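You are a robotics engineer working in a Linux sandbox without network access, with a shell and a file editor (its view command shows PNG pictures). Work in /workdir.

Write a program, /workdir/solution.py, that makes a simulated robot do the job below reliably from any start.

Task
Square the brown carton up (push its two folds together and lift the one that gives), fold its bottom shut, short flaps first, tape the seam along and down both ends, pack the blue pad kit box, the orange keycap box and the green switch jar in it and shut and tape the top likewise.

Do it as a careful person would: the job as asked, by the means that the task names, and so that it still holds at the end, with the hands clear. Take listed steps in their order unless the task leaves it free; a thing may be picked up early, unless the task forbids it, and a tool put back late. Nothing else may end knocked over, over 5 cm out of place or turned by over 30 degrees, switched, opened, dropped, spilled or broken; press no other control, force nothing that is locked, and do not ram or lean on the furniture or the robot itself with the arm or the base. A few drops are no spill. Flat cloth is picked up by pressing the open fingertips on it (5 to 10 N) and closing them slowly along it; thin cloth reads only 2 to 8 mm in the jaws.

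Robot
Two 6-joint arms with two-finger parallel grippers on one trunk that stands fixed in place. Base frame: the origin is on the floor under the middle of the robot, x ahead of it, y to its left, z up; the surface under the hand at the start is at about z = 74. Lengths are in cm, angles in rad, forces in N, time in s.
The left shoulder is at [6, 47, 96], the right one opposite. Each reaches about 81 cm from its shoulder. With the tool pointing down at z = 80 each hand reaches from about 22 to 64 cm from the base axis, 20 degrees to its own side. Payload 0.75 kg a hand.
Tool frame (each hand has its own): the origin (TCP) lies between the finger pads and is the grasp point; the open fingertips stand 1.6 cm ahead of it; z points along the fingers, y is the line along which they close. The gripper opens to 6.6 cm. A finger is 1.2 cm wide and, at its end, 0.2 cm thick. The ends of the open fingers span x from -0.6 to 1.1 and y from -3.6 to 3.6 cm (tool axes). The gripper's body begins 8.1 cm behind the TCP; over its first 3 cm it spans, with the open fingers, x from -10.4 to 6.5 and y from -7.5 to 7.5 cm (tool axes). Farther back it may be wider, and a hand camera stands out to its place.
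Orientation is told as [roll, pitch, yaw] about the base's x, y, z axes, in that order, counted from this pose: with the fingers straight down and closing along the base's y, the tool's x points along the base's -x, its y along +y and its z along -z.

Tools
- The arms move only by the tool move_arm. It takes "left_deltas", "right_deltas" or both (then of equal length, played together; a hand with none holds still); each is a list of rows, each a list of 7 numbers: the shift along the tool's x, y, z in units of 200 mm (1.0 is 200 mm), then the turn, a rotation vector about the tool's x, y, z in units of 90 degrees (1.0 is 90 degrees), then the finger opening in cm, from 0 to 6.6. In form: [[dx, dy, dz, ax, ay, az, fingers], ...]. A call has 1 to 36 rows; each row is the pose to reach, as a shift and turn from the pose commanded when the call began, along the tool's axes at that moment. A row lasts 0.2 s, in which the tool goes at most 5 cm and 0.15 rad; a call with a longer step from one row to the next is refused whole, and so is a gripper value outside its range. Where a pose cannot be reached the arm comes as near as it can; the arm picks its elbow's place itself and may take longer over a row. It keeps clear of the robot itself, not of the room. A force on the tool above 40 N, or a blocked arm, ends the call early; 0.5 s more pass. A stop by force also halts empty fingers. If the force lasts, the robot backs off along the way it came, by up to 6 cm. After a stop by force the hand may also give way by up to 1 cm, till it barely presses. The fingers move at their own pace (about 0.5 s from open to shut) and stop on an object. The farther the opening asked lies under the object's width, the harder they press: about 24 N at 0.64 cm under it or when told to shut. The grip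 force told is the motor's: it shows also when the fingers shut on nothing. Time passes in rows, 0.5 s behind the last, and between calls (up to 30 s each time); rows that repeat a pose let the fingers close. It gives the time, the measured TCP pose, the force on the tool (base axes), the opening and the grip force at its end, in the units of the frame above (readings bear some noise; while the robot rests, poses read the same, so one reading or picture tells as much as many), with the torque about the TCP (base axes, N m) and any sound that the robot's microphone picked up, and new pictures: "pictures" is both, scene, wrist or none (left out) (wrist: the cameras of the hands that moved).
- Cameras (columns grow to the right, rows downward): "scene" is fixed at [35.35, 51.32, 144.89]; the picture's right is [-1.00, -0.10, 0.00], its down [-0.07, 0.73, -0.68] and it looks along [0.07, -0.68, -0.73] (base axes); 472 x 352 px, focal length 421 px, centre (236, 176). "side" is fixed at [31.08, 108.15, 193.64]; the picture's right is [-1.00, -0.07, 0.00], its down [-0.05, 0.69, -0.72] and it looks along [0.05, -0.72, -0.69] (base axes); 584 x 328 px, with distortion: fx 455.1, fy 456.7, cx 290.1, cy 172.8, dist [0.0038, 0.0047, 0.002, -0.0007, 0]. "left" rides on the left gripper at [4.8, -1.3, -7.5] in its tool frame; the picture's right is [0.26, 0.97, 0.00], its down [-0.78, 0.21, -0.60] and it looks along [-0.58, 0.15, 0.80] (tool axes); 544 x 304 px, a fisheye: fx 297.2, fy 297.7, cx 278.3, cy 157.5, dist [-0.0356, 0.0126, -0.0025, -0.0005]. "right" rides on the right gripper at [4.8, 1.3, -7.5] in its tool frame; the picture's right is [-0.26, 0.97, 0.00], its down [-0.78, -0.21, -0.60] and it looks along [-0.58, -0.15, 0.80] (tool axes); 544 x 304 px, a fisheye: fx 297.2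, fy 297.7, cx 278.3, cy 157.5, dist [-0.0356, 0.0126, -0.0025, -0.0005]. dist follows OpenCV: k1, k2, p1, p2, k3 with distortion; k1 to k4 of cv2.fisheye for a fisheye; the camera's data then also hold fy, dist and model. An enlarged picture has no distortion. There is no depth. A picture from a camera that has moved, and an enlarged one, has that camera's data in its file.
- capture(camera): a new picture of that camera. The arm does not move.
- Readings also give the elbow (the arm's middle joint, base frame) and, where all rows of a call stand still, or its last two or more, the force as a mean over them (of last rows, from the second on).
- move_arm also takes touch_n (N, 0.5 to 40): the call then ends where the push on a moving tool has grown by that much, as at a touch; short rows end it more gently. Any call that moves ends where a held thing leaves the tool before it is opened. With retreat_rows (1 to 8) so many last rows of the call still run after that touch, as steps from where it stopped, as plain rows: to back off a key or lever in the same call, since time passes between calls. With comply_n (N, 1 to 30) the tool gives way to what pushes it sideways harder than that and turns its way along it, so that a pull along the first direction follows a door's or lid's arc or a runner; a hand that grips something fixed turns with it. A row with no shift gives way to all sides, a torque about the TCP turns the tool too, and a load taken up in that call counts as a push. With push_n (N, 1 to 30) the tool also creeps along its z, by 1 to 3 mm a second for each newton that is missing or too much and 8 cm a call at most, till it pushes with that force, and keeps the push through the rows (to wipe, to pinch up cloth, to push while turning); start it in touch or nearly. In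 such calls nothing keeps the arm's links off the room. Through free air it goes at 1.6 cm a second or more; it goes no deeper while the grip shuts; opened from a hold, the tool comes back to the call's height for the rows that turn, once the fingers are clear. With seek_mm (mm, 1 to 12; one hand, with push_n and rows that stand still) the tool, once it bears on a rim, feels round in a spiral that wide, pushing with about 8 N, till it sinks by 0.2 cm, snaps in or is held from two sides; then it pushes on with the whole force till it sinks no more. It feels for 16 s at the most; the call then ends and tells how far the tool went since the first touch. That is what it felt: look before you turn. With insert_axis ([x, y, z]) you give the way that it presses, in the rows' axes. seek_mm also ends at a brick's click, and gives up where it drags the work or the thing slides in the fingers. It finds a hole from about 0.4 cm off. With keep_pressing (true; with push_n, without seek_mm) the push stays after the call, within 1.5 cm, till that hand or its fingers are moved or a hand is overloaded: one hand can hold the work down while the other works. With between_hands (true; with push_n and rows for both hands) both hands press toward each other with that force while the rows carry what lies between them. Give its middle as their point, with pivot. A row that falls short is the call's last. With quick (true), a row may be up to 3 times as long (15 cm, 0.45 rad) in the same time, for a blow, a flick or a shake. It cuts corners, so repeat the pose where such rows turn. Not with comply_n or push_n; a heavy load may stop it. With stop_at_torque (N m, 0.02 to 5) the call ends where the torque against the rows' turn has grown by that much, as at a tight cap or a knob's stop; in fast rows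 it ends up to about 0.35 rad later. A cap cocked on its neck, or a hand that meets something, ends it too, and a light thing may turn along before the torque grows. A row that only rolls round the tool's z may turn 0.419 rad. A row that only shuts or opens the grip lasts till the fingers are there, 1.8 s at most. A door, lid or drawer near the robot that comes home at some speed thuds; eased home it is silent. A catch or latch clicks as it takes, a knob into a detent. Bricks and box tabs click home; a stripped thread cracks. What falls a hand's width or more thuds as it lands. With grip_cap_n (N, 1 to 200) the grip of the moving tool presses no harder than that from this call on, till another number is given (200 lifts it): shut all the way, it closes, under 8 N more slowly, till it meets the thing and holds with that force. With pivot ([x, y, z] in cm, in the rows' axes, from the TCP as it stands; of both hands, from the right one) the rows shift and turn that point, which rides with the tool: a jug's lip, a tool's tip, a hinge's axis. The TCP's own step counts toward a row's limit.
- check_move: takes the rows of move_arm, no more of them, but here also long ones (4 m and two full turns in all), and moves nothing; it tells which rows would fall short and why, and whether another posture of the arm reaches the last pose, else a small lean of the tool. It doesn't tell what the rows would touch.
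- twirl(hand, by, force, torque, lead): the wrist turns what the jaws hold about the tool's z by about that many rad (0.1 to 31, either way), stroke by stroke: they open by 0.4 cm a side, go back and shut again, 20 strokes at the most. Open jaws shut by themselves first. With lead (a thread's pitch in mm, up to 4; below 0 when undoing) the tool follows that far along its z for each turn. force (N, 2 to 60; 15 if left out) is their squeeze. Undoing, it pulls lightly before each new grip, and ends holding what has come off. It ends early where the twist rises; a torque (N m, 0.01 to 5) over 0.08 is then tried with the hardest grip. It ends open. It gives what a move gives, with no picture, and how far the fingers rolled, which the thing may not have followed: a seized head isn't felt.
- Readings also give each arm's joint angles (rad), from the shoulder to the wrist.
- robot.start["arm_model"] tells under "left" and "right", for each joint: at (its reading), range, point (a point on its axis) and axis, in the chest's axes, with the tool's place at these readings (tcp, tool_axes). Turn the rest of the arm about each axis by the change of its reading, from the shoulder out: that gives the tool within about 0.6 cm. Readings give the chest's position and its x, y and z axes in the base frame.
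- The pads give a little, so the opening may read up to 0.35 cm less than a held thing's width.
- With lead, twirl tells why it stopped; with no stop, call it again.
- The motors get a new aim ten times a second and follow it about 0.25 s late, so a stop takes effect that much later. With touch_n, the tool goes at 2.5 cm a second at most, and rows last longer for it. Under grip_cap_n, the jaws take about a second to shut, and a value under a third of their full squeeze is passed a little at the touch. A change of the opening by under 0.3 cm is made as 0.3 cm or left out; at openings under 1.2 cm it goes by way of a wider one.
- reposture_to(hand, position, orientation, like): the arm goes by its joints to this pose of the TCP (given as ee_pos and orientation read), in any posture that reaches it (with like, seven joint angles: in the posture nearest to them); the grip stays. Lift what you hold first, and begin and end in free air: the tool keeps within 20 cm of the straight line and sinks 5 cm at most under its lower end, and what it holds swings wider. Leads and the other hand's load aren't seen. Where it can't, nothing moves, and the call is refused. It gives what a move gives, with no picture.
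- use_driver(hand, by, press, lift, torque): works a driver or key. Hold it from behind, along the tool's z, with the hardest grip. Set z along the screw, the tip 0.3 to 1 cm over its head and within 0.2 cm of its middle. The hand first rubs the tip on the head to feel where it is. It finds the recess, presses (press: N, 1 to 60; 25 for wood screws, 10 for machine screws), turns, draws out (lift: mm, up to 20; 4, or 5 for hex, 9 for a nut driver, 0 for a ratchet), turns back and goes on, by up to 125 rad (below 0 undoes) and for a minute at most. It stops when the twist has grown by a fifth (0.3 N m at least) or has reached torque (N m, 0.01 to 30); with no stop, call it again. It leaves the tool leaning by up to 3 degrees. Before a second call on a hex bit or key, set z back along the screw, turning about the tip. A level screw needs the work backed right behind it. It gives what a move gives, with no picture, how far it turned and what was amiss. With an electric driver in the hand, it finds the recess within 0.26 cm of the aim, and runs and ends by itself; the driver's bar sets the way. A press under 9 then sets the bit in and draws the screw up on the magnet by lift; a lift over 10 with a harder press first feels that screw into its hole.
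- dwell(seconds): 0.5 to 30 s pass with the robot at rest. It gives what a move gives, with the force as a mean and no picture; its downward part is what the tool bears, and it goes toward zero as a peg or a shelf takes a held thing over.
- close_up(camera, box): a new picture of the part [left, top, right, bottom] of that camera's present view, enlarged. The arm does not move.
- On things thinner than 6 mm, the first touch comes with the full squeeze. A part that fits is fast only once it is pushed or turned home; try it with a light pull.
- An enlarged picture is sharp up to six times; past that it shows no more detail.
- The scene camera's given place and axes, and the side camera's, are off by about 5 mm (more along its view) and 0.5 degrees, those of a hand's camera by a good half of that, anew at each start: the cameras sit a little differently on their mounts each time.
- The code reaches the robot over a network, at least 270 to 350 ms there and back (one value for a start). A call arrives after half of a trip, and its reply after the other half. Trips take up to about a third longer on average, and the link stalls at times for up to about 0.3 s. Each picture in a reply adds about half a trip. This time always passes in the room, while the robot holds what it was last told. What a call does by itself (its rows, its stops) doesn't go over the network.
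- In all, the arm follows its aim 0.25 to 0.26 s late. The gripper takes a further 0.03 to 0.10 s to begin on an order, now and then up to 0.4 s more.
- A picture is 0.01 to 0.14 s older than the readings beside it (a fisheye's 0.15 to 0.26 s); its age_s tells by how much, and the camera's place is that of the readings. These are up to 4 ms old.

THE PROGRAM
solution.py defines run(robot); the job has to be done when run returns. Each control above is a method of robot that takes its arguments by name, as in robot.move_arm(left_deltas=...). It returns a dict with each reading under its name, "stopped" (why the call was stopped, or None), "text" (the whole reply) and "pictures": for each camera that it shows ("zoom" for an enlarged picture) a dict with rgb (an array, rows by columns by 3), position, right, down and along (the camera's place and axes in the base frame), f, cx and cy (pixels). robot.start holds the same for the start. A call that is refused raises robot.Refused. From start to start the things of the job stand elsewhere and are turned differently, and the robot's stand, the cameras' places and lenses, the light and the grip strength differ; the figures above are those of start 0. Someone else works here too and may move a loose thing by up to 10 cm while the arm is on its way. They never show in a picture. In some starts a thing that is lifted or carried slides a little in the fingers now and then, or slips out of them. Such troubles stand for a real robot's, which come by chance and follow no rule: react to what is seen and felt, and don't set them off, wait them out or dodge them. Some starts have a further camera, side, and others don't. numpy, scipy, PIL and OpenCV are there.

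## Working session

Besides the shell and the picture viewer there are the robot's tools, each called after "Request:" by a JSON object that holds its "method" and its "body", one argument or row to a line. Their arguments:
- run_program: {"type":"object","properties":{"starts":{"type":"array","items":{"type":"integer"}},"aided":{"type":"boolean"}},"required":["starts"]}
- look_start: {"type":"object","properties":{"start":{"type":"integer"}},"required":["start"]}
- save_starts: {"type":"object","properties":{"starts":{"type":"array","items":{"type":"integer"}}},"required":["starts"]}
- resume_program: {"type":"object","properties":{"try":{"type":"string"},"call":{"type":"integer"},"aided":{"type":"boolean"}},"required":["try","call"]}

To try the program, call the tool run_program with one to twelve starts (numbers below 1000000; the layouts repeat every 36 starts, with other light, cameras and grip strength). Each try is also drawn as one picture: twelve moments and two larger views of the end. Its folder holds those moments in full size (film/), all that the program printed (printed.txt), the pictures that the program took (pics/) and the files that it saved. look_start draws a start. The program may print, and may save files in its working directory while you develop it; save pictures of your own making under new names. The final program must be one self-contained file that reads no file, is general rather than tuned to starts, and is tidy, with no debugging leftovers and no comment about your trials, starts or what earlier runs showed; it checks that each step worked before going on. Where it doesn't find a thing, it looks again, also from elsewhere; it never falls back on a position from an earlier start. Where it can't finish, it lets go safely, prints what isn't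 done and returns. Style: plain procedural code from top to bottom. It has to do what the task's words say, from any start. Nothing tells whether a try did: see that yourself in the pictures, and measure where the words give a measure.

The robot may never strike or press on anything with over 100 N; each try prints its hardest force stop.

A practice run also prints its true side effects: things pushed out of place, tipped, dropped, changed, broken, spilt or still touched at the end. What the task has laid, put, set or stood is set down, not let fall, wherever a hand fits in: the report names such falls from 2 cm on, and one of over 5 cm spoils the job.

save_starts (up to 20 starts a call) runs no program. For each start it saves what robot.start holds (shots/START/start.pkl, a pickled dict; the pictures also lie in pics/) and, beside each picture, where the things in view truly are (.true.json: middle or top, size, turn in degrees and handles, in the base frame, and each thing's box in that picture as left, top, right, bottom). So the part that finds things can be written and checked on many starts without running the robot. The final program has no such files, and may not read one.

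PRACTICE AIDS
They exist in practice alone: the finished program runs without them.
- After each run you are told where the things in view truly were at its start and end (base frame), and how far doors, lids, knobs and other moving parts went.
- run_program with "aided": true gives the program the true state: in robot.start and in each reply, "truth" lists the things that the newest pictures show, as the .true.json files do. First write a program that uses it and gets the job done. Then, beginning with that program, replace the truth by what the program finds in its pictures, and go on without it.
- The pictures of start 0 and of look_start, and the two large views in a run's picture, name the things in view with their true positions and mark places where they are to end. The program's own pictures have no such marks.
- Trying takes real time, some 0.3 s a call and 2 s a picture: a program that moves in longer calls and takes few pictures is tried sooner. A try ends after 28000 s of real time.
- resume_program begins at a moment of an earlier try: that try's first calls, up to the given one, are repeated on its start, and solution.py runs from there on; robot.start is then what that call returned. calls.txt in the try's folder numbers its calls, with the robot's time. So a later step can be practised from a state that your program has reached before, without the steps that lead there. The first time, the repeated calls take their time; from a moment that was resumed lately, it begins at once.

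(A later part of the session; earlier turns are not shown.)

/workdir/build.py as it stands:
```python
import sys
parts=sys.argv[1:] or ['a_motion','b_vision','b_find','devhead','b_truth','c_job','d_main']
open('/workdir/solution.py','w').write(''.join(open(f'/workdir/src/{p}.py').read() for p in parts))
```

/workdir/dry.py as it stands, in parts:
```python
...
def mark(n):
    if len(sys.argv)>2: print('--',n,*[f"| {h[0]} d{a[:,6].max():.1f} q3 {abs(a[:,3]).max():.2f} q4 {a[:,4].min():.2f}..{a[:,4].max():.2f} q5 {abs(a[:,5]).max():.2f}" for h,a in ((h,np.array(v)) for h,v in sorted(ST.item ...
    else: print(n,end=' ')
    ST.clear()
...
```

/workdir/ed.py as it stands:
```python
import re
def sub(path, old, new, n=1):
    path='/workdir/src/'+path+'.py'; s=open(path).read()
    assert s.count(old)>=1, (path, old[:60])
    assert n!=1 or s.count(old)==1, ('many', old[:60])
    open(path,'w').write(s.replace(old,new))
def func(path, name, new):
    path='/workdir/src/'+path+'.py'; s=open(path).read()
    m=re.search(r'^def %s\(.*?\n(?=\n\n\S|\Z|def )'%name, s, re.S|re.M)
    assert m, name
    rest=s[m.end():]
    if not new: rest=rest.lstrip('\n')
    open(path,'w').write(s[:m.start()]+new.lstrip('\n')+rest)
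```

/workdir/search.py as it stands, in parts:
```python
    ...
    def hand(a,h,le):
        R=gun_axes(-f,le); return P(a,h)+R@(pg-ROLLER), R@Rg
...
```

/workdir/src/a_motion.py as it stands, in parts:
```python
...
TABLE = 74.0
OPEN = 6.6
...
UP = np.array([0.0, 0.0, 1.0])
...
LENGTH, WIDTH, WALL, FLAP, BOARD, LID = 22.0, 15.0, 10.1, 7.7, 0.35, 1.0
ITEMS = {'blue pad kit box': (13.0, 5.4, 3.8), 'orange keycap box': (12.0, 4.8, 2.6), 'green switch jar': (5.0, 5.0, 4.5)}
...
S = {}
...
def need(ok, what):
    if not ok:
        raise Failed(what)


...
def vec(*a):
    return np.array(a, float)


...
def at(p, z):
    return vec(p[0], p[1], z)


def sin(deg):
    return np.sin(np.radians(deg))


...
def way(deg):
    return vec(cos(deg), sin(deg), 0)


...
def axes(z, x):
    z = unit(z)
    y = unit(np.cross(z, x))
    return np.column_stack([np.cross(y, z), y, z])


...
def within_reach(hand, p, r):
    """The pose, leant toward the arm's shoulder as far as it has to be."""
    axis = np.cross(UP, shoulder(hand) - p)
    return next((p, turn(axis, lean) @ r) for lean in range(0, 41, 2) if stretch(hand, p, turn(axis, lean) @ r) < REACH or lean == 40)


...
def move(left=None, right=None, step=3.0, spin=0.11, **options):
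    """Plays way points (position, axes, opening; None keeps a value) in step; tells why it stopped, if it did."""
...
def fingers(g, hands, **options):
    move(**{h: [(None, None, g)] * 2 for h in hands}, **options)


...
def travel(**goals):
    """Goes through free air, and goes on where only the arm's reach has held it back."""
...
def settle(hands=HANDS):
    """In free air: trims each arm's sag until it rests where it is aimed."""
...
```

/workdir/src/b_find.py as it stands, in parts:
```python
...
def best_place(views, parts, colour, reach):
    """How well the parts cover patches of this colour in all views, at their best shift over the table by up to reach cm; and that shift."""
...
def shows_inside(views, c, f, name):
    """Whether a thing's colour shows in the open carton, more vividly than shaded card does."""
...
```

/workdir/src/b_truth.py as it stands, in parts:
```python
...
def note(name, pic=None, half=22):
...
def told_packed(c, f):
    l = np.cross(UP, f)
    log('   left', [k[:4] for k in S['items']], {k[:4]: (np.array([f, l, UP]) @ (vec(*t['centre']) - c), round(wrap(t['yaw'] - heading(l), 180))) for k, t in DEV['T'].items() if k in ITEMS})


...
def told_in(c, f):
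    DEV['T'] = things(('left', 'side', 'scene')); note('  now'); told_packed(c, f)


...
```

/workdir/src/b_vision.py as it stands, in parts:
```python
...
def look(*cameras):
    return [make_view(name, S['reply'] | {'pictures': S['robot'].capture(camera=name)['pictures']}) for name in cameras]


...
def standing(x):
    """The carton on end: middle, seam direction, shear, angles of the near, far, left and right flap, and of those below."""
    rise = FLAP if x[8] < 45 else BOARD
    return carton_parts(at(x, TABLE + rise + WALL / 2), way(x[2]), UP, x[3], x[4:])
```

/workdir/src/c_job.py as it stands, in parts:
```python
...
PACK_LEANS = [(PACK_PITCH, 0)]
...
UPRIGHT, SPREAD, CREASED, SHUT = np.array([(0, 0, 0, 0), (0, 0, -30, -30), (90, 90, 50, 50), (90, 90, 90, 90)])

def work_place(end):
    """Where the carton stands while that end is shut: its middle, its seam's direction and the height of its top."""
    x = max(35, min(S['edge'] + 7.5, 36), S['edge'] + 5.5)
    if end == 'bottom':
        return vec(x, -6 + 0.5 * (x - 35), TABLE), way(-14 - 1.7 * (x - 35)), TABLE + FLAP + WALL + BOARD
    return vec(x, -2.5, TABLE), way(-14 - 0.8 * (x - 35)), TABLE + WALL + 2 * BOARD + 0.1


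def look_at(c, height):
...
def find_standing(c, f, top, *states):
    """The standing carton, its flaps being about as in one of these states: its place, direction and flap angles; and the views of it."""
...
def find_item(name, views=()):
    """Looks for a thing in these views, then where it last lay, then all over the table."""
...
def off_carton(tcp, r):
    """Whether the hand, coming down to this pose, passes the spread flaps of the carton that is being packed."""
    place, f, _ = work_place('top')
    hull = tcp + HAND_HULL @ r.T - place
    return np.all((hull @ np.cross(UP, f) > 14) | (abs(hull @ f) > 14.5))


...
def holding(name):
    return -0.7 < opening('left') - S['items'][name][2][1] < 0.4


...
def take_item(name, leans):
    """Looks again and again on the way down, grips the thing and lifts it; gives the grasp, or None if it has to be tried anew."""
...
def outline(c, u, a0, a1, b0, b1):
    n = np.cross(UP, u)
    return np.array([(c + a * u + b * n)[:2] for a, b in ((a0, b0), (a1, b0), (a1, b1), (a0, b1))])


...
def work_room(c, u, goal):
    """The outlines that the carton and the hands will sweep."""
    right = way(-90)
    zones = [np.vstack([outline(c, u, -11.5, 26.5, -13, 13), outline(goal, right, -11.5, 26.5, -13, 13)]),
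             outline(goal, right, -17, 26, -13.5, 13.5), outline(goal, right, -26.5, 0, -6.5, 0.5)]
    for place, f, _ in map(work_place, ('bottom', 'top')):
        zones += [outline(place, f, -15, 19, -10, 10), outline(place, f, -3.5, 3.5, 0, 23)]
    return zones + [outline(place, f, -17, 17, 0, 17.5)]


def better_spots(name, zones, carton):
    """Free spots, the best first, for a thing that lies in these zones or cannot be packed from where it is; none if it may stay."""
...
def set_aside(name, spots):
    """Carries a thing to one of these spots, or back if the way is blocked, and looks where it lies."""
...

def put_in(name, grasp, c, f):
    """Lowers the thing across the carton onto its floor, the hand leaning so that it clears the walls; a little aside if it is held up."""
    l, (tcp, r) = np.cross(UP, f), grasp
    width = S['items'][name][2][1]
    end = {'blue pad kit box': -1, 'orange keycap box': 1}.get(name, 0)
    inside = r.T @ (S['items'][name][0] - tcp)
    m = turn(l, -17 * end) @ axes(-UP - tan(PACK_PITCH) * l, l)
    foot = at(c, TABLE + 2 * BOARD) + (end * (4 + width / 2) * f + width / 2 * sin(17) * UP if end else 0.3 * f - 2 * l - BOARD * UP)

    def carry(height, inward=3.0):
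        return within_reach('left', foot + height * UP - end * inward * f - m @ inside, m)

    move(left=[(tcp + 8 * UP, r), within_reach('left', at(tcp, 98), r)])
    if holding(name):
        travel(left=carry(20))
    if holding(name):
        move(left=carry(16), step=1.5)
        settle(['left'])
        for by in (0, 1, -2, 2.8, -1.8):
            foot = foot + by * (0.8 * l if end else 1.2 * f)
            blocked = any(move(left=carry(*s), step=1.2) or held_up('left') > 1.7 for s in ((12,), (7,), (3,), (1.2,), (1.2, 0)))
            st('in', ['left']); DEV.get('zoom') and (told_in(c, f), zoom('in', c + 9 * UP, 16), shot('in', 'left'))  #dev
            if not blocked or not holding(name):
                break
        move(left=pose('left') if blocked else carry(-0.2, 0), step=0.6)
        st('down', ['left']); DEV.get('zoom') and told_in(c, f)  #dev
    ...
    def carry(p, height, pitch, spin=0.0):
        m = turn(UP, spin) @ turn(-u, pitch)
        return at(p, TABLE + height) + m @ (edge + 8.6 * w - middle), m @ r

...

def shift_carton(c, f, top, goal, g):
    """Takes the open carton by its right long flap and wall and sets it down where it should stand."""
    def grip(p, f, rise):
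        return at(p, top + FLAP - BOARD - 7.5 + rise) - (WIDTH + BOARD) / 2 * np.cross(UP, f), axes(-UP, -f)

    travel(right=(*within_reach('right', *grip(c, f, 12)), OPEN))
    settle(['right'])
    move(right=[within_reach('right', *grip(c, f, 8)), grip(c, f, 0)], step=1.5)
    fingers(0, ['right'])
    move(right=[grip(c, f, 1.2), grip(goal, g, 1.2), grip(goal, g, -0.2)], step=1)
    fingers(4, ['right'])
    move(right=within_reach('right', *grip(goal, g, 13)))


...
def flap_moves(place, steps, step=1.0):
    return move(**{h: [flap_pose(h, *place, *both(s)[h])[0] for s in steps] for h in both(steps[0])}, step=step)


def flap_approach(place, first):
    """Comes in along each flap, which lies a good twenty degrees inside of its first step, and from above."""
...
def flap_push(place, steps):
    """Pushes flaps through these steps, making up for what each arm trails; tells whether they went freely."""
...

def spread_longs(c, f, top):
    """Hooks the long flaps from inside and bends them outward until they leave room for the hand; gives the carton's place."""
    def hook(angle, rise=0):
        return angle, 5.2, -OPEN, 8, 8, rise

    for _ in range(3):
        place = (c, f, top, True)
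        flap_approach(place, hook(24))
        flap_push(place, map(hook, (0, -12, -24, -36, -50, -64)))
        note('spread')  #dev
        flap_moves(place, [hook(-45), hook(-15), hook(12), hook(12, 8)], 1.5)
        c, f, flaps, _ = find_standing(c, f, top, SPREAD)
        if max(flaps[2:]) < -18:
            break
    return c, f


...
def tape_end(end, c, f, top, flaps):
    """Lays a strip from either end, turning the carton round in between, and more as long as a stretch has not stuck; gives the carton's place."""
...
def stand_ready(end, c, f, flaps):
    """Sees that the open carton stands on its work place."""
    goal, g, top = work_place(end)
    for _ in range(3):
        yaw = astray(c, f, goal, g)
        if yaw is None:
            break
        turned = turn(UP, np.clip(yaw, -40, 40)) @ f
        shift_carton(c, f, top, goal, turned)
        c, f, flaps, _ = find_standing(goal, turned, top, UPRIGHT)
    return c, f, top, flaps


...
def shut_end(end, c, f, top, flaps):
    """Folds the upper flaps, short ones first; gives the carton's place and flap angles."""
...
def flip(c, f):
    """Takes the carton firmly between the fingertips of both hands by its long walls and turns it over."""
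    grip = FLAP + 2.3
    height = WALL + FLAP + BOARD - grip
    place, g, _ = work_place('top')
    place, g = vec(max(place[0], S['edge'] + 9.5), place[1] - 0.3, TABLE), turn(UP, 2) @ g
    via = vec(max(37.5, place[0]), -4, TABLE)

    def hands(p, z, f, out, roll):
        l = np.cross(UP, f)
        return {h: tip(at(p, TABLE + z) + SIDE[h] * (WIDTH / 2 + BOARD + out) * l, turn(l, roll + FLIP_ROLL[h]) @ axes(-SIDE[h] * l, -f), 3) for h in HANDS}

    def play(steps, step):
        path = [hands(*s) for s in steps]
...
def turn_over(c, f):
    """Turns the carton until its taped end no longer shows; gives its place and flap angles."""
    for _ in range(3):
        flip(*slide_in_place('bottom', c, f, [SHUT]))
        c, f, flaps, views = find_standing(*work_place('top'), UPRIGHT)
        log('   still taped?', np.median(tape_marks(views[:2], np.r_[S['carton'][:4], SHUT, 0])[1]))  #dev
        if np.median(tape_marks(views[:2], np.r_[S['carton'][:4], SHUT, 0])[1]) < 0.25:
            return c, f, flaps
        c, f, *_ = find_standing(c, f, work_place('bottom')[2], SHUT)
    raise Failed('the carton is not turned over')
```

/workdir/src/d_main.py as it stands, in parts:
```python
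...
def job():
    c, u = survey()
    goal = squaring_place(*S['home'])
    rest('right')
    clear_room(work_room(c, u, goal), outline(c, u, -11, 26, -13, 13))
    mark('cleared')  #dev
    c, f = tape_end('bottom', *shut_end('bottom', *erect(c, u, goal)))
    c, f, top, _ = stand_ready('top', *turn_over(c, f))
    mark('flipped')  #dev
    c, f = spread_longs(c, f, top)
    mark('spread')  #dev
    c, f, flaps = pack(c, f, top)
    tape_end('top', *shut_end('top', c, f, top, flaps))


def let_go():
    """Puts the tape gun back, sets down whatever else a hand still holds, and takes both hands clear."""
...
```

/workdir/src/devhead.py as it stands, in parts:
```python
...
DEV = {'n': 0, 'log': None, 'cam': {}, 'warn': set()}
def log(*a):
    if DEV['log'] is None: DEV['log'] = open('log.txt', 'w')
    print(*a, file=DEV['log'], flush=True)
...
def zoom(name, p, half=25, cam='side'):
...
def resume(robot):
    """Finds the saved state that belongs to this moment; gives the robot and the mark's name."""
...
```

```bash
cd /workdir; cp -r src /tmp/src_bak17; cat > /tmp/e1.py <<'EOF'
from ed import *
func('c_job','work_place','''
def work_place(end):
    """Where the carton stands while its 'bottom' or 'top' is shut, or while it is 'open': its middle, its seam's direction and the height of its top."""
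    x = max(35, min(S['edge'] + 7.5, 36), S['edge'] + (7.2 if end == 'open' else 5.5))
    if end == 'bottom':
        return vec(x, -6 + 0.5 * (x - 35), TABLE), way(-14 - 1.7 * (x - 35)), TABLE + FLAP + WALL + BOARD
    return vec(x, -2.5, TABLE), way(-14 - 0.8 * (x - 35)), TABLE + WALL + 2 * BOARD + 0.1
''')
sub('c_job',"    place, f, _ = work_place('top')\n    hull","    place, f, _ = work_place('open')\n    hull")
sub('c_job',"map(work_place, ('bottom', 'top'))","map(work_place, ('bottom', 'top', 'open'))")
sub('c_job',"    place, g, _ = work_place('top')\n","    place, g, _ = work_place('open')\n")
sub('c_job',"find_standing(*work_place('top'), UPRIGHT)","find_standing(*work_place('open'), UPRIGHT)")
sub('c_job','''def put_in(name, grasp, c, f):
    """Lowers the thing across the carton onto its floor, the hand leaning so that it clears the walls; a little aside if it is held up."""
''','''def carton_moved():
    """Whether the cameras that last found the open carton now show it elsewhere."""
    shift = best_place(list(map(calibrated, look('right', 'scene'))), standing(S['carton']), 'brown', 8)[1]
    log('     carton shift', shift)  #dev
    return np.linalg.norm(shift) > 2.6


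def put_in(name, grasp, c, f):
    """Lowers the thing across the carton onto its floor, the hand leaning so that it clears the walls; a little aside if it is held up.

    The thing is carried high, as it may hang aslant in the light grip. It is put back if the carton has moved.
    """
''')
sub('c_job','''    move(left=[(tcp + 8 * UP, r), within_reach('left', at(tcp, 98), r)])
    if holding(name):
        travel(left=carry(20))
    if holding(name):
        move(left=carry(16), step=1.5)
''','''    lift = [(tcp, r), (tcp + 8 * UP, r), within_reach('left', at(tcp, 102), r)]
    move(left=lift[1:])
    if holding(name):
        travel(left=carry(25))
        DEV.get('zoom') and (told_in(c, f), zoom('over', c + 14 * UP, 20))  #dev
    if holding(name) and carton_moved():
        travel(left=lift[-1])
        move(left=lift[::-1], step=1.5)
    elif holding(name):
        move(left=[carry(20), carry(16)], step=1.5)
''')
func('c_job','pack','''
def pack(c, f, flaps):
    """Packs the things one by one, each until it shows inside the carton; gives the carton's place and flap angles."""
    for name in ITEMS:
        for _ in range(6):
            c, f, top, flaps = spread_longs(c, f, flaps)
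            find_item(name)
            set_aside(name, better_spots(name, [outline(c, f, -17, 17, -17, 16)], outline(c, f, -12, 12, -12, 12)))
            grasp = take_item(name, PACK_LEANS)
            if grasp:
                put_in(name, grasp, c, f)
                c, f, flaps, views = find_standing(c, f, top, SPREAD)
                told_packed(c, f)  #dev
                if shows_inside(views, c, f, name):
                    del S['items'][name]
                    break
        need(name not in S['items'], f'the {name} is not packed')
        mark('packed')  #dev
    return c, f, top, flaps
''')
func('c_job','spread_longs','''
def spread_longs(c, f, flaps):
    """Sees that the open carton stands where it is packed, its long flaps hooked from inside and bent outward to leave room for the hand."""
    def hook(angle, rise=0):
        return angle, 5.2, -OPEN, 8, 8, rise

    goal, _, top = work_place('open')
    for _ in range(4):
        if max(flaps[2:]) < -18 and np.linalg.norm(c - goal) < 4:
            break
        c, f, top, flaps = stand_ready('open', c, f, flaps)
        mark('flipped')  #dev
        place = (c, f, top, True)
        flap_approach(place, hook(24))
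        flap_push(place, map(hook, (0, -12, -24, -36, -50, -64)))
        note('spread')  #dev
        flap_moves(place, [hook(-45), hook(-15), hook(12), hook(12, 8)], 1.5)
        c, f, flaps, _ = find_standing(c, f, top, SPREAD)
        mark('spread')  #dev
    return c, f, top, flaps
''')
func('c_job','shift_carton','''
def shift_carton(c, f, top, flap, goal, g):
    """Takes the open carton by its right long flap, which stands at this angle, and its wall, and sets it down where it should stand."""
    def grip(p, f, rise, out=0.0):
        return at(p, top + FLAP - BOARD - 7.5 + rise) - ((WIDTH + BOARD) / 2 + out) * np.cross(UP, f), axes(-UP, -f)

    out = -0.7 * FLAP * sin(flap)
    travel(right=(*within_reach('right', *grip(c, f, 12, out)), OPEN))
    settle(['right'])
    move(right=[within_reach('right', *grip(c, f, 8, out)), grip(c, f, 5, out), grip(c, f, 0)], step=1.5)
    fingers(0, ['right'])
    move(right=[grip(c, f, 1.2), grip(goal, g, 1.2), grip(goal, g, -0.2)], step=1)
    fingers(4, ['right'])
    move(right=within_reach('right', *grip(goal, g, 13)))
''')
sub('c_job','''        shift_carton(c, f, top, goal, turned)
        c, f, flaps, _ = find_standing(goal, turned, top, UPRIGHT)''','''        shift_carton(c, f, top, flaps[3], goal, turned)
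        c, f, flaps, _ = find_standing(goal, turned, top, flaps)''')
sub('d_main','''    c, f, top, _ = stand_ready('top', *turn_over(c, f))
    mark('flipped')  #dev
    c, f = spread_longs(c, f, top)
    mark('spread')  #dev
    c, f, flaps = pack(c, f, top)
    tape_end('top', *shut_end('top', c, f, top, flaps))''','''    tape_end('top', *shut_end('top', *pack(*turn_over(c, f))))''')
EOF
PYTHONPATH=. python3 /tmp/e1.py
cat > src/t_x.py <<'EOF'


def run(robot):
    robot, name = resume(robot)
    x = S['carton']; c, f, flaps = at(x, TABLE), way(x[2]), x[4:8]
    DEV['zoom'] = S['aided']
    try:
        if name == 'closed': c, f, flaps = turn_over(c, f)
        tape_end('top', *shut_end('top', *pack(c, f, flaps)))
    except Exception as trouble:
        import traceback; log('FAILED', trouble if isinstance(trouble, Failed) else traceback.format_exc()[-900:])
    let_go(); log('END', S['flaws'])
EOF
python3 build.py a_motion b_vision b_find devhead b_truth c_job d_main t_x; grep -n "^==" runs/112_start235/log.txt | tail -5; grep -n "^==" runs/112_start256/log.txt | tail -4;  grep -n "^==" runs/111_start238/log.txt | grep -E "flipped|spread"
```

```text
111:== hover call 468 t=835
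123:== taped call 478 t=874
130:== closed call 507 t=930
143:== flipped call 558 t=1025
145:== spread call 583 t=1061
141:== taped call 556 t=1016
148:== closed call 585 t=1073
161:== flipped call 637 t=1169
164:== spread call 683 t=1239
195:== flipped call 787 t=1460
198:== spread call 833 t=1531
```

Request:
{"method": "resume_program", "body": {
  "try": "112_start258",
  "call": 615,
  "aided": true
}}

```text
start 258: the program ran to its end; ended at 2066 s after 719 calls; force stops 0; side effects: none; picture: runs/114_start258/film.png
truly, at the start (base frame, cm): brown carton middle [47.3, -4.0, 74.2], turned -90.0 degrees; blue pad kit box middle [37.4, 24.0, 75.9], turned 142.0 degrees; brown carton inside top [42.8, -4.0, 81.8], turned -90.0 degrees; orange keycap box middle [49.8, 21.0, 75.3], turned -90.0 degrees; green switch jar middle [60.3, 19.0, 76.2], turned -90.0 degrees; brown carton left bottom flap middle [38.8, -0.5, 74.8], turned to 0.0 degrees (shut 90.0, open 0.0); brown carton front bottom flap middle [38.4, -4.0, 74.2], turned to 0.0 degrees (shut 90.0, open 0.0); brown carton back bottom flap middle [38.4, -19.0, 75.1], turned to 0.0 degrees (shut 90.0, open 0.0); brown carton left wall middle [47.3, -0.5, 74.8], turned to 2.0 degrees (shut 90.0, open 0.0); brown carton back wall middle [47.3, -19.0, 75.1], turned to 178.0 degrees (shut 90.0, open 0.0); green plug middle [48.4, 48.5, 74.5], turned -90.0 degrees; brown carton right wall middle [47.3, -22.5, 74.4], turned to 2.0 degrees (shut 90.0, open 0.0); green cable middle [38.8, 53.5, 74.3]; brown carton left top flap middle [55.8, -0.5, 74.8], turned to 0.0 degrees (shut 90.0, open 0.0); brown carton front top flap middle [56.2, -4.0, 74.2], turned to 0.0 degrees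 (shut 90.0, open 0.0); brown carton back top flap middle [56.2, -19.0, 75.1], turned to 0.0 degrees (shut 90.0, open 0.0)
truly, at the end (base frame, cm): brown carton middle [38.9, 5.6, 79.2], turned -18.0 degrees; brown carton left top flap middle [29.5, 0.6, 83.9], turned to 90.0 degrees (shut 90.0, open 0.0); brown carton front top flap middle [37.7, 2.0, 84.3], turned to 90.3 degrees (shut 90.0, open 0.0); brown carton back top flap middle [35.3, -5.3, 84.3], turned to 90.3 degrees (shut 90.0, open 0.0); brown carton left wall middle [25.9, 1.8, 79.2], turned to 90.1 degrees (shut 90.0, open 0.0); brown carton back wall middle [34.1, -9.0, 79.2], turned to 89.9 degrees (shut 90.0, open 0.0); brown carton right top flap middle [43.5, -3.9, 83.9], turned to 90.0 degrees (shut 90.0, open 0.0); red tape gun middle [49.9, -42.5, 76.9], turned -10.0 degrees; brown carton front bottom flap middle [37.7, 2.0, 74.2], turned to 90.0 degrees (shut 90.0, open 0.0); green cable middle [38.8, 53.5, 74.3]
truly, parts that move: brown carton left bottom flap turns from 90 (shut) to 0 (open) degrees: 0 at the start, 0 to 89.9 on the way, 89.7 at the end; brown carton front bottom flap turns from 90 (shut) to 0 (open) degrees: 0 at the start, 0 to 90.2 on the way, 90 at the end; brown carton back bottom flap turns from 90 (shut) to 0 (open) degrees: 0 at the start, 0 to 90.2 on the way, 90 at the end; brown carton left wall turns from 90 (shut) to 0 (open) degrees: 2 at the start, 2 to 90.1 on the way, 90.1 at the end; brown carton back wall turns from 90 (shut) to 0 (open) degrees: 178 at the start, 89.9 to 178 on the way, 89.9 at the end; brown carton right wall turns from 90 (shut) to 0 (open) degrees: 2 at the start, 2 to 90.1 on the way, 90.1 at the end; brown carton left top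 flap turns from 90 (shut) to 0 (open) degrees: 0 at the start, -1.7 to 145 on the way, 90 at the end; brown carton front top flap turns from 90 (shut) to 0 (open) degrees: 0 at the start, -32 to 90.3 on the way, 90.3 at the end
```

```bash
cd /workdir; cut -c1-190 runs/114_start258/log.txt | grep -vE "^   *(#[0-9]+ (blue|oran|gree|gun)|gun|rips|wall|on |along|hover|side|front)" | head -90
```

```text
resumed 112_start258 == spread call 615 t=1086
  took blue l p=[39.8 30.6 78.3] err=[-0.  -0.  -0.4] F=[ 0. -0. -6.] o=5.35 g=10.5
  now: t=1117 c=[35.9 -2.5 79.2] az=165 w=[-0. -0.  1.] baB=90 baT=-34 frB=90 frT=-32 leB=90 leW=89 riB=90 
   left ['blue', 'oran', 'gree'] {'blue': (array([-3.1, -0.6, 25.7]), 5), 'oran': (array([ 7.3, 30.1,  1.3]), -29), 'gree': (array([17.7, 27.4,  2.2]), 15)}
     carton shift [-0.5 -1. ]
  in l p=[30.4 -2.4 79.6] err=[ 0.3  0.1 -0.1] F=[ 10. -13.  -6.] o=5.33 g=9.5
  now: t=1136 c=[35.9 -2.5 79.2] az=165 w=[-0. -0.  1.] baB=90 baT=-34 frB=90 frT=-32 leB=90 leW=89 riB=90 
   left ['blue', 'oran', 'gree'] {'blue': (array([-6.1,  0.6,  3.8]), 4), 'oran': (array([ 7.3, 30.1,  1.3]), -29), 'gree': (array([17.7, 27.4,  2.2]), 15)}
  down l p=[30.3 -2.6 79.2] err=[ 0.1 -0.2  0.9] F=[-1. -1.  2.] o=5.33 g=10.0
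  now: t=1141 c=[35.9 -2.5 79.2] az=165 w=[-0. -0.  1.] baB=90 baT=-34 frB=90 frT=-32 leB=90 leW=89 riB=90 
   left ['blue', 'oran', 'gree'] {'blue': (array([-6.1,  0.3,  3.4]), 3), 'oran': (array([ 7.3, 30.1,  1.3]), -29), 'gree': (array([17.7, 27.4,  2.2]), 15)}
  now: t=1145 c=[36.  -2.5 79.2] az=165 w=[-0. -0.  1.] baB=90 baT=-34 frB=90 frT=-32 leB=90 leW=89 riB=90 
   left ['blue', 'oran', 'gree'] {'blue': (array([-6.4,  0.3,  2.6]), 1), 'oran': (array([ 7.3, 30.1,  1.3]), -29), 'gree': (array([17.7, 27.4,  2.2]), 15)}
  #5 standing [ 36.3  -2.7 -15.1  90.9  -0.6   1.2 -33.7 -30.9] share 0.75
       err [ 0.3 -0.2 -0.   2.1 -0.3  1.2  0.7  1.1] w [-0. -0.  1.]
   left ['blue', 'oran', 'gree'] {'blue': (array([-6.6,  0.2,  2.6]), 1), 'oran': (array([ 7.2, 30. ,  1.3]), -29), 'gree': (array([17.5, 27.2,  2.2]), 15)}
     inside blue [15.1 35.  28.2]
== packed call 688 t=1159
  took oran l p=[52.  25.5 77.3] err=[ 0.  -0.2 -0.5] F=[ 6. -4. -5.] o=4.72 g=10.3
  now: t=1199 c=[36.  -2.5 79.2] az=165 w=[-0. -0.  1.] baB=90 baT=-34 frB=90 frT=-32 leB=90 leW=89 riB=90 
   left ['oran', 'gree'] {'blue': (array([-6.6,  0.2,  2.6]), 1), 'oran': (array([ 3.1, -0.5, 27.4]), 0), 'gree': (array([17.5, 27.2,  2.2]), 15)}
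     carton shift [-0.5 -1. ]
  in l p=[41.7 -5.4 79.5] err=[0.2 0.  0.6] F=[-9. 12.  2.] o=4.72 g=10.0
  now: t=1217 c=[36.  -2.5 79.2] az=165 w=[-0. -0.  1.] baB=90 baT=-34 frB=90 frT=-32 leB=90 leW=89 riB=90 
   left ['oran', 'gree'] {'blue': (array([-6.6,  0.2,  2.6]), 1), 'oran': (array([ 6.2, -0.4,  4.4]), -1), 'gree': (array([17.5, 27.2,  2.2]), 15)}
  down l p=[41.8 -5.7 78.3] err=[ 0.3 -0.2  0.8] F=[-4.  4.  3.] o=4.72 g=10.2
  now: t=1222 c=[36.  -2.6 79.2] az=165 w=[-0. -0.  1.] baB=90 baT=-34 frB=90 frT=-32 leB=90 leW=89 riB=90 
   left ['oran', 'gree'] {'blue': (array([-6.5,  0.3,  2.6]), 1), 'oran': (array([ 6.4, -0.5,  3.2]), -1), 'gree': (array([17.5, 27.2,  2.2]), 15)}
  now: t=1227 c=[36.  -2.6 79.2] az=165 w=[-0. -0.  1.] baB=90 baT=-34 frB=90 frT=-32 leB=90 leW=89 riB=90 
   left ['oran', 'gree'] {'blue': (array([-6.5,  0.3,  2.6]), 1), 'oran': (array([ 6.6, -0.5,  2. ]), -2), 'gree': (array([17.5, 27.2,  2.2]), 15)}
  #10 standing [ 36.4  -2.8 -15.   90.8  -0.8  -0.6 -34.2 -32.3] share 0.76
       err [ 0.3 -0.1 -0.   2.  -0.5  0.9  0.2 -0.3] w [-0. -0.  1.]
   left ['oran', 'gree'] {'blue': (array([-6.6,  0.3,  2.6]), 1), 'oran': (array([ 6.4, -0.5,  2. ]), -2), 'gree': (array([17.5, 27.2,  2.2]), 15)}
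     inside oran [38.5 27.4 27.1]
== packed call 761 t=1241
  took gree l p=[60.3 19.1 78.8] err=[-0.1  0.2 -1.1] F=[ 2. -1. -5.] o=4.94 g=0.1
  now: t=1274 c=[36.  -2.6 79.2] az=165 w=[-0. -0.  1.] baB=90 baT=-34 frB=90 frT=-32 leB=90 leW=89 riB=90 
   left ['gree'] {'blue': (array([-6.6,  0.3,  2.6]), 1), 'oran': (array([ 6.4, -0.5,  2. ]), -2), 'gree': (array([ 0.9, -2.4, 25.8]), -60)}
     carton shift [-0.5 -1. ]
  in l p=[36.  -5.  79.8] err=[-0.1 -0.1 -0.1] F=[ 0. -1.  2.] o=4.85 g=9.9
  now: t=1290 c=[36.  -2.6 79.2] az=165 w=[-0. -0.  1.] baB=90 baT=-34 frB=90 frT=-32 leB=90 leW=89 riB=90 
   left ['gree'] {'blue': (array([-6.6,  0.3,  2.6]), 1), 'oran': (array([ 6.4, -0.5,  2. ]), -2), 'gree': (array([ 0.1, -2. ,  2.9]), -61)}
  down l p=[36.1 -5.3 79.4] err=[ 0.  -0.4  0.9] F=[-0.  1. 10.] o=4.85 g=9.8
  now: t=1295 c=[36.  -2.6 79.2] az=165 w=[-0. -0.  1.] baB=90 baT=-34 frB=90 frT=-32 leB=90 leW=89 riB=90 
   left ['gree'] {'blue': (array([-6.6,  0.3,  2.6]), 1), 'oran': (array([ 6.4, -0.5,  2. ]), -2), 'gree': (array([ 0.4, -2.3,  2.6]), -61)}
  now: t=1298 c=[36.  -2.6 79.2] az=165 w=[-0. -0.  1.] baB=90 baT=-34 frB=90 frT=-32 leB=90 leW=89 riB=90 
   left ['gree'] {'blue': (array([-6.6,  0.3,  2.6]), 1), 'oran': (array([ 6.4, -0.5,  2. ]), -2), 'gree': (array([ 0.4, -2.3,  2.6]), -61)}
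  #15 standing [ 36.2  -2.8 -15.3  91.3  -0.2  -0.5 -34.1 -30.7] share 0.81
       err [ 0.2 -0.1 -0.3  2.6  0.1  1.   0.2  1.3] w [-0. -0.  1.]
   left ['gree'] {'blue': (array([-6.5,  0.3,  2.6]), 1), 'oran': (array([ 6.6, -0.4,  2. ]), -2), 'gree': (array([ 0.6, -2.3,  2.6]), -61)}
     inside gree [17.1 17.3 11.6]
== packed call 830 t=1313
  #16 standing [ 35.9  -3.  -14.4  91.   73.6  79.6 -33.6 -30.1] share 0.82
       err [-0.2 -0.1  0.1  2.3 -0.4 -1.3  0.7  1.9] w [-0. -0.  1.]
== shorts call 862 t=1357
  #17 standing [ 35.9  -3.1 -14.5  91.3  77.8  81.1 -34.1 -32.4] share 0.80
       err [-0.2 -0.2 -0.   2.6  1.4 -0.9  0.2 -0.4] w [-0. -0.  1.]
== shorts call 885 t=1390
  #18 standing [35.8 -3.7 -9.6 90.1 80.9 81.8 46.4 50.9] share 0.81
       err [-0.  -0.4 -0.4  0.1 -6.3 -5.3 -1.8 -1.9] w [-0. -0.  1.]
== longs call 923 t=1444
placed? [-0.2 -1.2] 5
== ready call 923 t=1444
  #22 side 0.97 [15.6 -1.3  2.3  3.2 18.8] share 0.77 err [0.2 0.7 0.6 0.7 1.7]
     hand share 0.95
     hand error [ 0.2 -1.4 -2.   0.4 -0.7  0.6] [46.4 50.9]
  hold l p=[30.2 -2.3 86.7] err=[ 0.1 -0.4  1.7] F=[-0. -2. 10.] o=3.95 g=0.0
hold: t=1527 c=[35.8 -3.4 79.2] az=171 w=[-0. -0.  1.] baB=90 baT=86 frB=90 frT=83 leB=90 leT=89 riB=90 riT=89 
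  #24 front [14.3 -0.8  0.6 -2.3 16.5] share 0.00 err [-0.3 -0.2 -0.2 -1.9  0.6]
  #25 front [14.2 -0.1  0.5 -0.6 16.2] share 0.00 err [-0.5 -0.3  0.2 -2.   0.1]
== hover call 994 t=1541
  TEXT 996 heard: rip
  TEXT 997 heard: rip, snap, rip
  TEXT 1000 heard: rip, snap, rip
  TEXT 1001 heard: rip, rip
  TEXT 1004 heard: rip
  #26 front [ 9.   2.3  1.4 -5.6 11.3] share 0.00 err [-0.6 -0.2  0.5 -2.8  0.6]
  TEXT 1013 heard: rip
  TEXT 1017 heard: rip, rip, rip
== taped call 1020 t=1599
  TEXT 1021 heard: rip, snap
  #28 standing [35.5 -3.8 -9.9 89.9 90.  90.  90.  90. ] share 0.81
       err [-0.2 -0.4 -0.7 -0.1  0.   0.  -0.3 -0.3] w [-0. -0.  1.]
   marks 22 22 23 24 | 87 82 80 79 79 78 76 74 72 70 68 65 61 57 53 49 43 37 57 80 80 80 58 18 | 0 0 0 22
closed: t=1653 c=[35.7 -3.3 79.2] az=171 w=[-0. -0.  1.] baB=90 baT=90 frB=90 frT=90 leB=90 leT=90 leW=90 riB=90 riT=90 
missing ['near end']
== closed call 1058 t=1653
placed? [-0.5 -1.3] -175
  press l p=[44.   0.5 85.9] err=[ 0.4 -0.1  0.7] F=[-2.  3.  8.] o=0.0 g=26.1
  press r p=[27.8 -7.7 86. ] err=[0.2 0.  0.7] F=[ 0. -1. 15.] o=0.0 g=25.6
```

```bash
cd /workdir; cat > src/t_x.py <<'EOF'


def run(robot):
    global work_place, carton_moved
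    robot, name = resume(robot)
    x = S['carton']; c, f, flaps = at(x, TABLE), way(x[2]), x[4:8]
    n = int(os.getcwd().split('start')[-1]); real, moved = work_place, carton_moved
    try:
        if n == 258:
            k = 'blue pad kit box'; top = real('open')[2]
            find_item(k); g = take_item(k, PACK_LEANS); S['carton'][1] += 4; put_in(k, g, c, f); zoom('back', vec(38, 20, 78), 25)
            c, f, flaps, _ = find_standing(c, f, top, SPREAD)
            find_item(k); g = take_item(k, PACK_LEANS); put_in(k, g, c, f)
            c, f, flaps, _ = find_standing(c, f, top, SPREAD); del S['items'][k]
            work_place = lambda end: (real(end)[0] + vec(1.5, 7, 0), *real(end)[1:])
            c, f, top, flaps = spread_longs(c, f, flaps); zoom('left', c + 8 * UP, 22)
            work_place = real
            c, f, top, flaps = spread_longs(c, f, flaps); zoom('right', c + 8 * UP, 22)
        else:
            pack(c, f, flaps); zoom('packed', c + 8 * UP, 22)
    except Exception as trouble:
        import traceback; log('FAILED', trouble if isinstance(trouble, Failed) else traceback.format_exc()[-900:])
    log('END', S['flaws'])
EOF
python3 build.py a_motion b_vision b_find devhead b_truth c_job d_main t_x
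```

```text
(no output)
```

Request:
{"method": "resume_program", "body": {
  "try": "112_start258",
  "call": 615
}}

```text
start 258: the program ran to its end; ended at 1306 s after 135 calls; force stops 0; side effects: none; picture: runs/115_start258/film.png
truly, at the start (base frame, cm): brown carton middle [47.3, -4.0, 74.2], turned -90.0 degrees; blue pad kit box middle [37.4, 24.0, 75.9], turned 142.0 degrees; brown carton inside top [42.8, -4.0, 81.8], turned -90.0 degrees; orange keycap box middle [49.8, 21.0, 75.3], turned -90.0 degrees; green switch jar middle [60.3, 19.0, 76.2], turned -90.0 degrees; brown carton left bottom flap middle [38.8, -0.5, 74.8], turned to 0.0 degrees (shut 90.0, open 0.0); brown carton front bottom flap middle [38.4, -4.0, 74.2], turned to 0.0 degrees (shut 90.0, open 0.0); brown carton back bottom flap middle [38.4, -19.0, 75.1], turned to 0.0 degrees (shut 90.0, open 0.0); brown carton left wall middle [47.3, -0.5, 74.8], turned to 2.0 degrees (shut 90.0, open 0.0); brown carton back wall middle [47.3, -19.0, 75.1], turned to 178.0 degrees (shut 90.0, open 0.0); green plug middle [48.4, 48.5, 74.5], turned -90.0 degrees; brown carton right wall middle [47.3, -22.5, 74.4], turned to 2.0 degrees (shut 90.0, open 0.0); green cable middle [38.8, 53.5, 74.3]; brown carton left top flap middle [55.8, -0.5, 74.8], turned to 0.0 degrees (shut 90.0, open 0.0); brown carton front top flap middle [56.2, -4.0, 74.2], turned to 0.0 degrees (shut 90.0, open 0.0); brown carton back top flap middle [56.2, -19.0, 75.1], turned to 0.0 degrees (shut 90.0, open 0.0)
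truly, at the end (base frame, cm): brown carton middle [34.1, -9.8, 79.2], turned 165.0 degrees; blue pad kit box middle [29.8, -0.7, 76.6], turned 78.0 degrees; brown carton inside top [36.1, -2.4, 74.8], turned 165.0 degrees; orange keycap box middle [51.0, 24.4, 75.3], turned 46.0 degrees; green switch jar middle [60.3, 19.0, 76.2], turned -90.0 degrees; brown carton right top flap middle [25.1, 0.5, 87.7], turned to -0.4 degrees (shut 90.0, open 0.0); brown carton front top flap middle [33.7, -11.5, 87.7], turned to -27.8 degrees (shut 90.0, open 0.0); brown carton back top flap middle [38.3, 7.2, 87.5], turned to -34.5 degrees (shut 90.0, open 0.0); brown carton right wall middle [25.1, 0.5, 79.2], turned to 88.8 degrees (shut 90.0, open 0.0); brown carton left top flap middle [46.8, -5.2, 87.7], turned to 0.0 degrees (shut 90.0, open 0.0); brown carton back wall middle [37.7, 5.1, 79.2], turned to 91.2 degrees (shut 90.0, open 0.0); brown carton right bottom flap middle [28.8, -0.4, 74.5], turned to 89.8 degrees (shut 90.0, open 0.0); brown carton front bottom flap middle [35.1, -6.1, 74.2], turned to 90.1 degrees (shut 90.0, open 0.0); brown carton back bottom flap middle [36.8, 1.4, 74.2], turned to 90.1 degrees (shut 90.0, open 0.0); brown carton left wall middle [46.8, -5.2, 79.2], turned to 88.8 degrees (shut 90.0, open 0.0)
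truly, parts that move: brown carton left bottom flap turns from 90 (shut) to 0 (open) degrees: 0 at the start, 0 to 89.9 on the way, 89.8 at the end; brown carton front bottom flap turns from 90 (shut) to 0 (open) degrees: 0 at the start, 0 to 90.2 on the way, 90.1 at the end; brown carton back bottom flap turns from 90 (shut) to 0 (open) degrees: 0 at the start, 0 to 90.2 on the way, 90.1 at the end; brown carton left wall turns from 90 (shut) to 0 (open) degrees: 2 at the start, 2 to 88.8 on the way, 88.8 at the end; brown carton back wall turns from 90 (shut) to 0 (open) degrees: 178 at the start, 91.2 to 178 on the way, 91.2 at the end; brown carton right wall turns from 90 (shut) to 0 (open) degrees: 2 at the start, 2 to 88.8 on the way, 88.8 at the end; brown carton left top flap turns from 90 (shut) to 0 (open) degrees: 0 at the start, 0 to 0 on the way, 0 at the end; brown carton front top flap turns from 90 (shut) to 0 (open) degrees: 0 at the start, -66.4 to 0 on the way, -27.8 at the end
```

Request:
{"method": "resume_program", "body": {
  "try": "112_start256",
  "call": 637
}}

```text
start 256: the program ran to its end; ended at 1452 s after 177 calls; force stops 1, the hardest at 47 N; side effects: none; picture: runs/116_start256/film.png
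truly, at the start (base frame, cm): brown carton middle [48.6, -23.3, 74.2], turned -118.0 degrees; blue pad kit box middle [36.0, 4.7, 75.9], turned -84.0 degrees; brown carton inside top [44.7, -21.2, 81.8], turned -118.0 degrees; orange keycap box middle [46.4, 7.5, 75.3], turned -100.0 degrees; green switch jar middle [57.5, 4.5, 76.2], turned -88.0 degrees; brown carton back bottom flap middle [33.7, -32.3, 75.1], turned to 0.0 degrees (shut 90.0, open 0.0); brown carton front bottom flap middle [40.8, -19.1, 74.2], turned to 0.0 degrees (shut 90.0, open 0.0); brown carton left bottom flap middle [42.8, -16.2, 74.8], turned to 0.0 degrees (shut 90.0, open 0.0); brown carton back wall middle [41.5, -36.5, 75.1], turned to 178.0 degrees (shut 90.0, open 0.0); brown carton left wall middle [50.3, -20.2, 74.8], turned to 2.0 degrees (shut 90.0, open 0.0); brown carton back top flap middle [49.3, -40.7, 75.1], turned to 0.0 degrees (shut 90.0, open 0.0); brown carton left top flap middle [57.7, -24.2, 74.8], turned to 0.0 degrees (shut 90.0, open 0.0); brown carton front top flap middle [56.4, -27.5, 74.2], turned to 0.0 degrees (shut 90.0, open 0.0); green plug middle [48.4, 33.5, 74.5], turned -90.0 degrees
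truly, at the end (base frame, cm): brown carton middle [34.6, -10.9, 79.2], turned 169.0 degrees; blue pad kit box middle [29.7, -1.9, 76.6], turned -104.0 degrees; brown carton inside top [36.1, -3.3, 74.8], turned 169.0 degrees; orange keycap box middle [42.2, -4.8, 76.0], turned -99.0 degrees; green switch jar middle [35.9, -4.9, 76.6], turned -140.0 degrees; brown carton right top flap middle [24.8, -1.2, 87.7], turned to -0.0 degrees (shut 90.0, open 0.0); brown carton front top flap middle [34.2, -13.0, 87.4], turned to -34.7 degrees (shut 90.0, open 0.0); brown carton back top flap middle [37.4, 6.5, 87.4], turned to -35.0 degrees (shut 90.0, open 0.0); brown carton right wall middle [24.8, -1.1, 79.2], turned to 87.6 degrees (shut 90.0, open 0.0); brown carton back wall middle [37.0, 4.3, 79.2], turned to 92.4 degrees (shut 90.0, open 0.0); brown carton left top flap middle [46.9, -5.4, 87.7], turned to -1.4 degrees (shut 90.0, open 0.0); brown carton front bottom flap middle [35.3, -7.1, 74.2], turned to 90.1 degrees (shut 90.0, open 0.0); brown carton back bottom flap middle [36.2, 0.6, 74.2], turned to 90.1 degrees (shut 90.0, open 0.0); brown carton left wall middle [46.8, -5.4, 79.2], turned to 87.6 degrees (shut 90.0, open 0.0)
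truly, parts that move: brown carton back bottom flap turns from 90 (shut) to 0 (open) degrees: 0 at the start, -5.4 to 90.3 on the way, 90.1 at the end; brown carton front bottom flap turns from 90 (shut) to 0 (open) degrees: 0 at the start, -4.7 to 90.3 on the way, 90.1 at the end; brown carton left bottom flap turns from 90 (shut) to 0 (open) degrees: 0 at the start, 0 to 148.8 on the way, 89.8 at the end; brown carton back wall turns from 90 (shut) to 0 (open) degrees: 178 at the start, 45 to 178 on the way, 92.4 at the end; brown carton left wall turns from 90 (shut) to 0 (open) degrees: 2 at the start, 2 to 135 on the way, 87.6 at the end; brown carton back top flap turns from 90 (shut) to 0 (open) degrees: 0 at the start, -68.1 to 5.9 on the way, -35 at the end; brown carton left top flap turns from 90 (shut) to 0 (open) degrees: 0 at the start, -1.9 to 0 on the way, -1.4 at the end; brown carton front top flap turns from 90 (shut) to 0 (open) degrees: 0 at the start, -71.8 to 3.8 on the way, -34.7 at the end
```

```bash
cd /workdir; for r in runs/115_* runs/116_*; do cut -c1-150 $r/log.txt | grep -vE "^   left|  (in|down) l"; done
```

```text
resumed 112_start258 == spread call 615 t=1086
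  #1 blue  (array([38.9, 31.3]), 135, 5.4) None
  #2 blue  (array([38.9, 31.6]), 137, 5.4) None
  #3 blue  (array([38.9, 31.6]), 137, 5.4) None
  took blue l p=[39.7 30.9 78.1] err=[-0.1  0.1 -0.5] F=[-1.  0. -7.] o=5.38 g=9.7
     carton shift [-0.5 -5.5]
  #5 standing [ 36.   -2.8 -15.2  91.4   0.1   0.9 -34.2 -30.8] share 0.79
  #6 blue  (array([38.4, 31.3]), 137, 5.4) None
  #7 blue  (array([38.3, 31.5]), 139, 5.4) None
  #8 blue  (array([38.4, 31.5]), 139, 5.4) None
  took blue l p=[39.4 30.7 78.3] err=[ 0.   0.  -0.4] F=[ 2. -2. -6.] o=5.35 g=10.0
     carton shift [-0.5 -1. ]
  #10 standing [ 36.   -2.7 -15.2  91.2  -0.    1.  -34.1 -30.8] share 0.74
placed? [-1.5 -7.2] 0
  #11 standing [ 37.8   4.3 -14.   90.9  -0.2   1.4 -33.7 -17.9] share 0.75
placed? [ 0.3 -0.2] 1
== flipped call 696 t=1217
  #12 standing [ 38.9   5.6  -9.2  91.2  -0.2   1.3 -28.  -30.5] share 0.79
== spread call 716 t=1247
placed? [2.9 8.1] 6
  #13 standing [ 36.2  -2.4 -14.1  90.8  -0.4   1.2 -30.  -17.4] share 0.73
placed? [0.2 0.1] 1
== flipped call 730 t=1273
  #14 standing [ 36.   -2.4 -14.9  91.2  -0.    1.1 -33.7 -27.5] share 0.74
== spread call 749 t=1302
END []
resumed 112_start256 == flipped call 637 t=1169
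placed? [ 0.  -0.6] 1
== flipped call 637 t=1169
  #1 standing [ 35.9  -8.3 -23.4  92.4  -0.3   1.3 -26.9 -15.1] share 0.79
== spread call 663 t=1207
placed? [-0.1 -5.8] -9
  #2 standing [ 35.7  -3.3 -14.2  92.1  -0.2   1.3 -27.  -11.8] share 0.78
placed? [-0.3 -0.8] 1
== flipped call 676 t=1231
  #3 standing [ 35.6  -4.  -13.7  92.3  -0.4   1.6 -35.3 -35.1] share 0.71
== spread call 695 t=1261
  #4 blue  (array([37.4, 27.2]), 6, 5.4) None
  #5 blue  (array([37.3, 26.1]), 3, 5.4) None
  #6 blue  (array([37.3, 26.2]), 3, 5.4) None
  took blue l p=[38.5 26.2 78.3] err=[-0.1 -0.  -0.4] F=[ 1. -1. -8.] o=5.42 g=9.2
     carton shift [-0.5  0. ]
  #8 standing [ 35.4  -4.  -14.1  92.2   0.1   1.5 -32.8 -33.4] share 0.69
     inside blue [10.4 30.7 13.7]
== packed call 737 t=1327
  #9 orang (array([50.5, 21.9]), 90, 4.8) None
  #10 orang (array([50.7, 21.9]), 88, 4.8) None
  #11 orang (array([50.8, 21.2]), 88, 4.8) None
  took oran l p=[50.7 20.2 77.1] err=[-0.   0.2 -0.7] F=[-1.  0. -5.] o=4.8 g=9.7
     carton shift [-1.   0.5]
  #13 standing [ 36.   -3.3 -11.5  92.3  -0.   -0.2 -34.4 -32.9] share 0.76
     inside oran [10.9  8.   1.7]
== packed call 775 t=1388
  #14 green (array([57.2, 29.8]), 0, 5.0) None
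  #15 green (array([58. , 28.6]), 0, 5.0) None
  #16 green (array([58.2, 28.6]), 0, 5.0) None
  took gree l p=[58.2 28.5 79. ] err=[-0.2 -0.  -0.9] F=[ 0.  1. -5.] o=4.9 g=10.0
     carton shift [-0.5  0. ]
  #18 standing [ 36.   -3.3 -11.5  92.1  -0.4  -0.7 -33.4 -33.5] share 0.75
     inside gree [16.7 17.3  0. ]
== packed call 812 t=1447
END []
```

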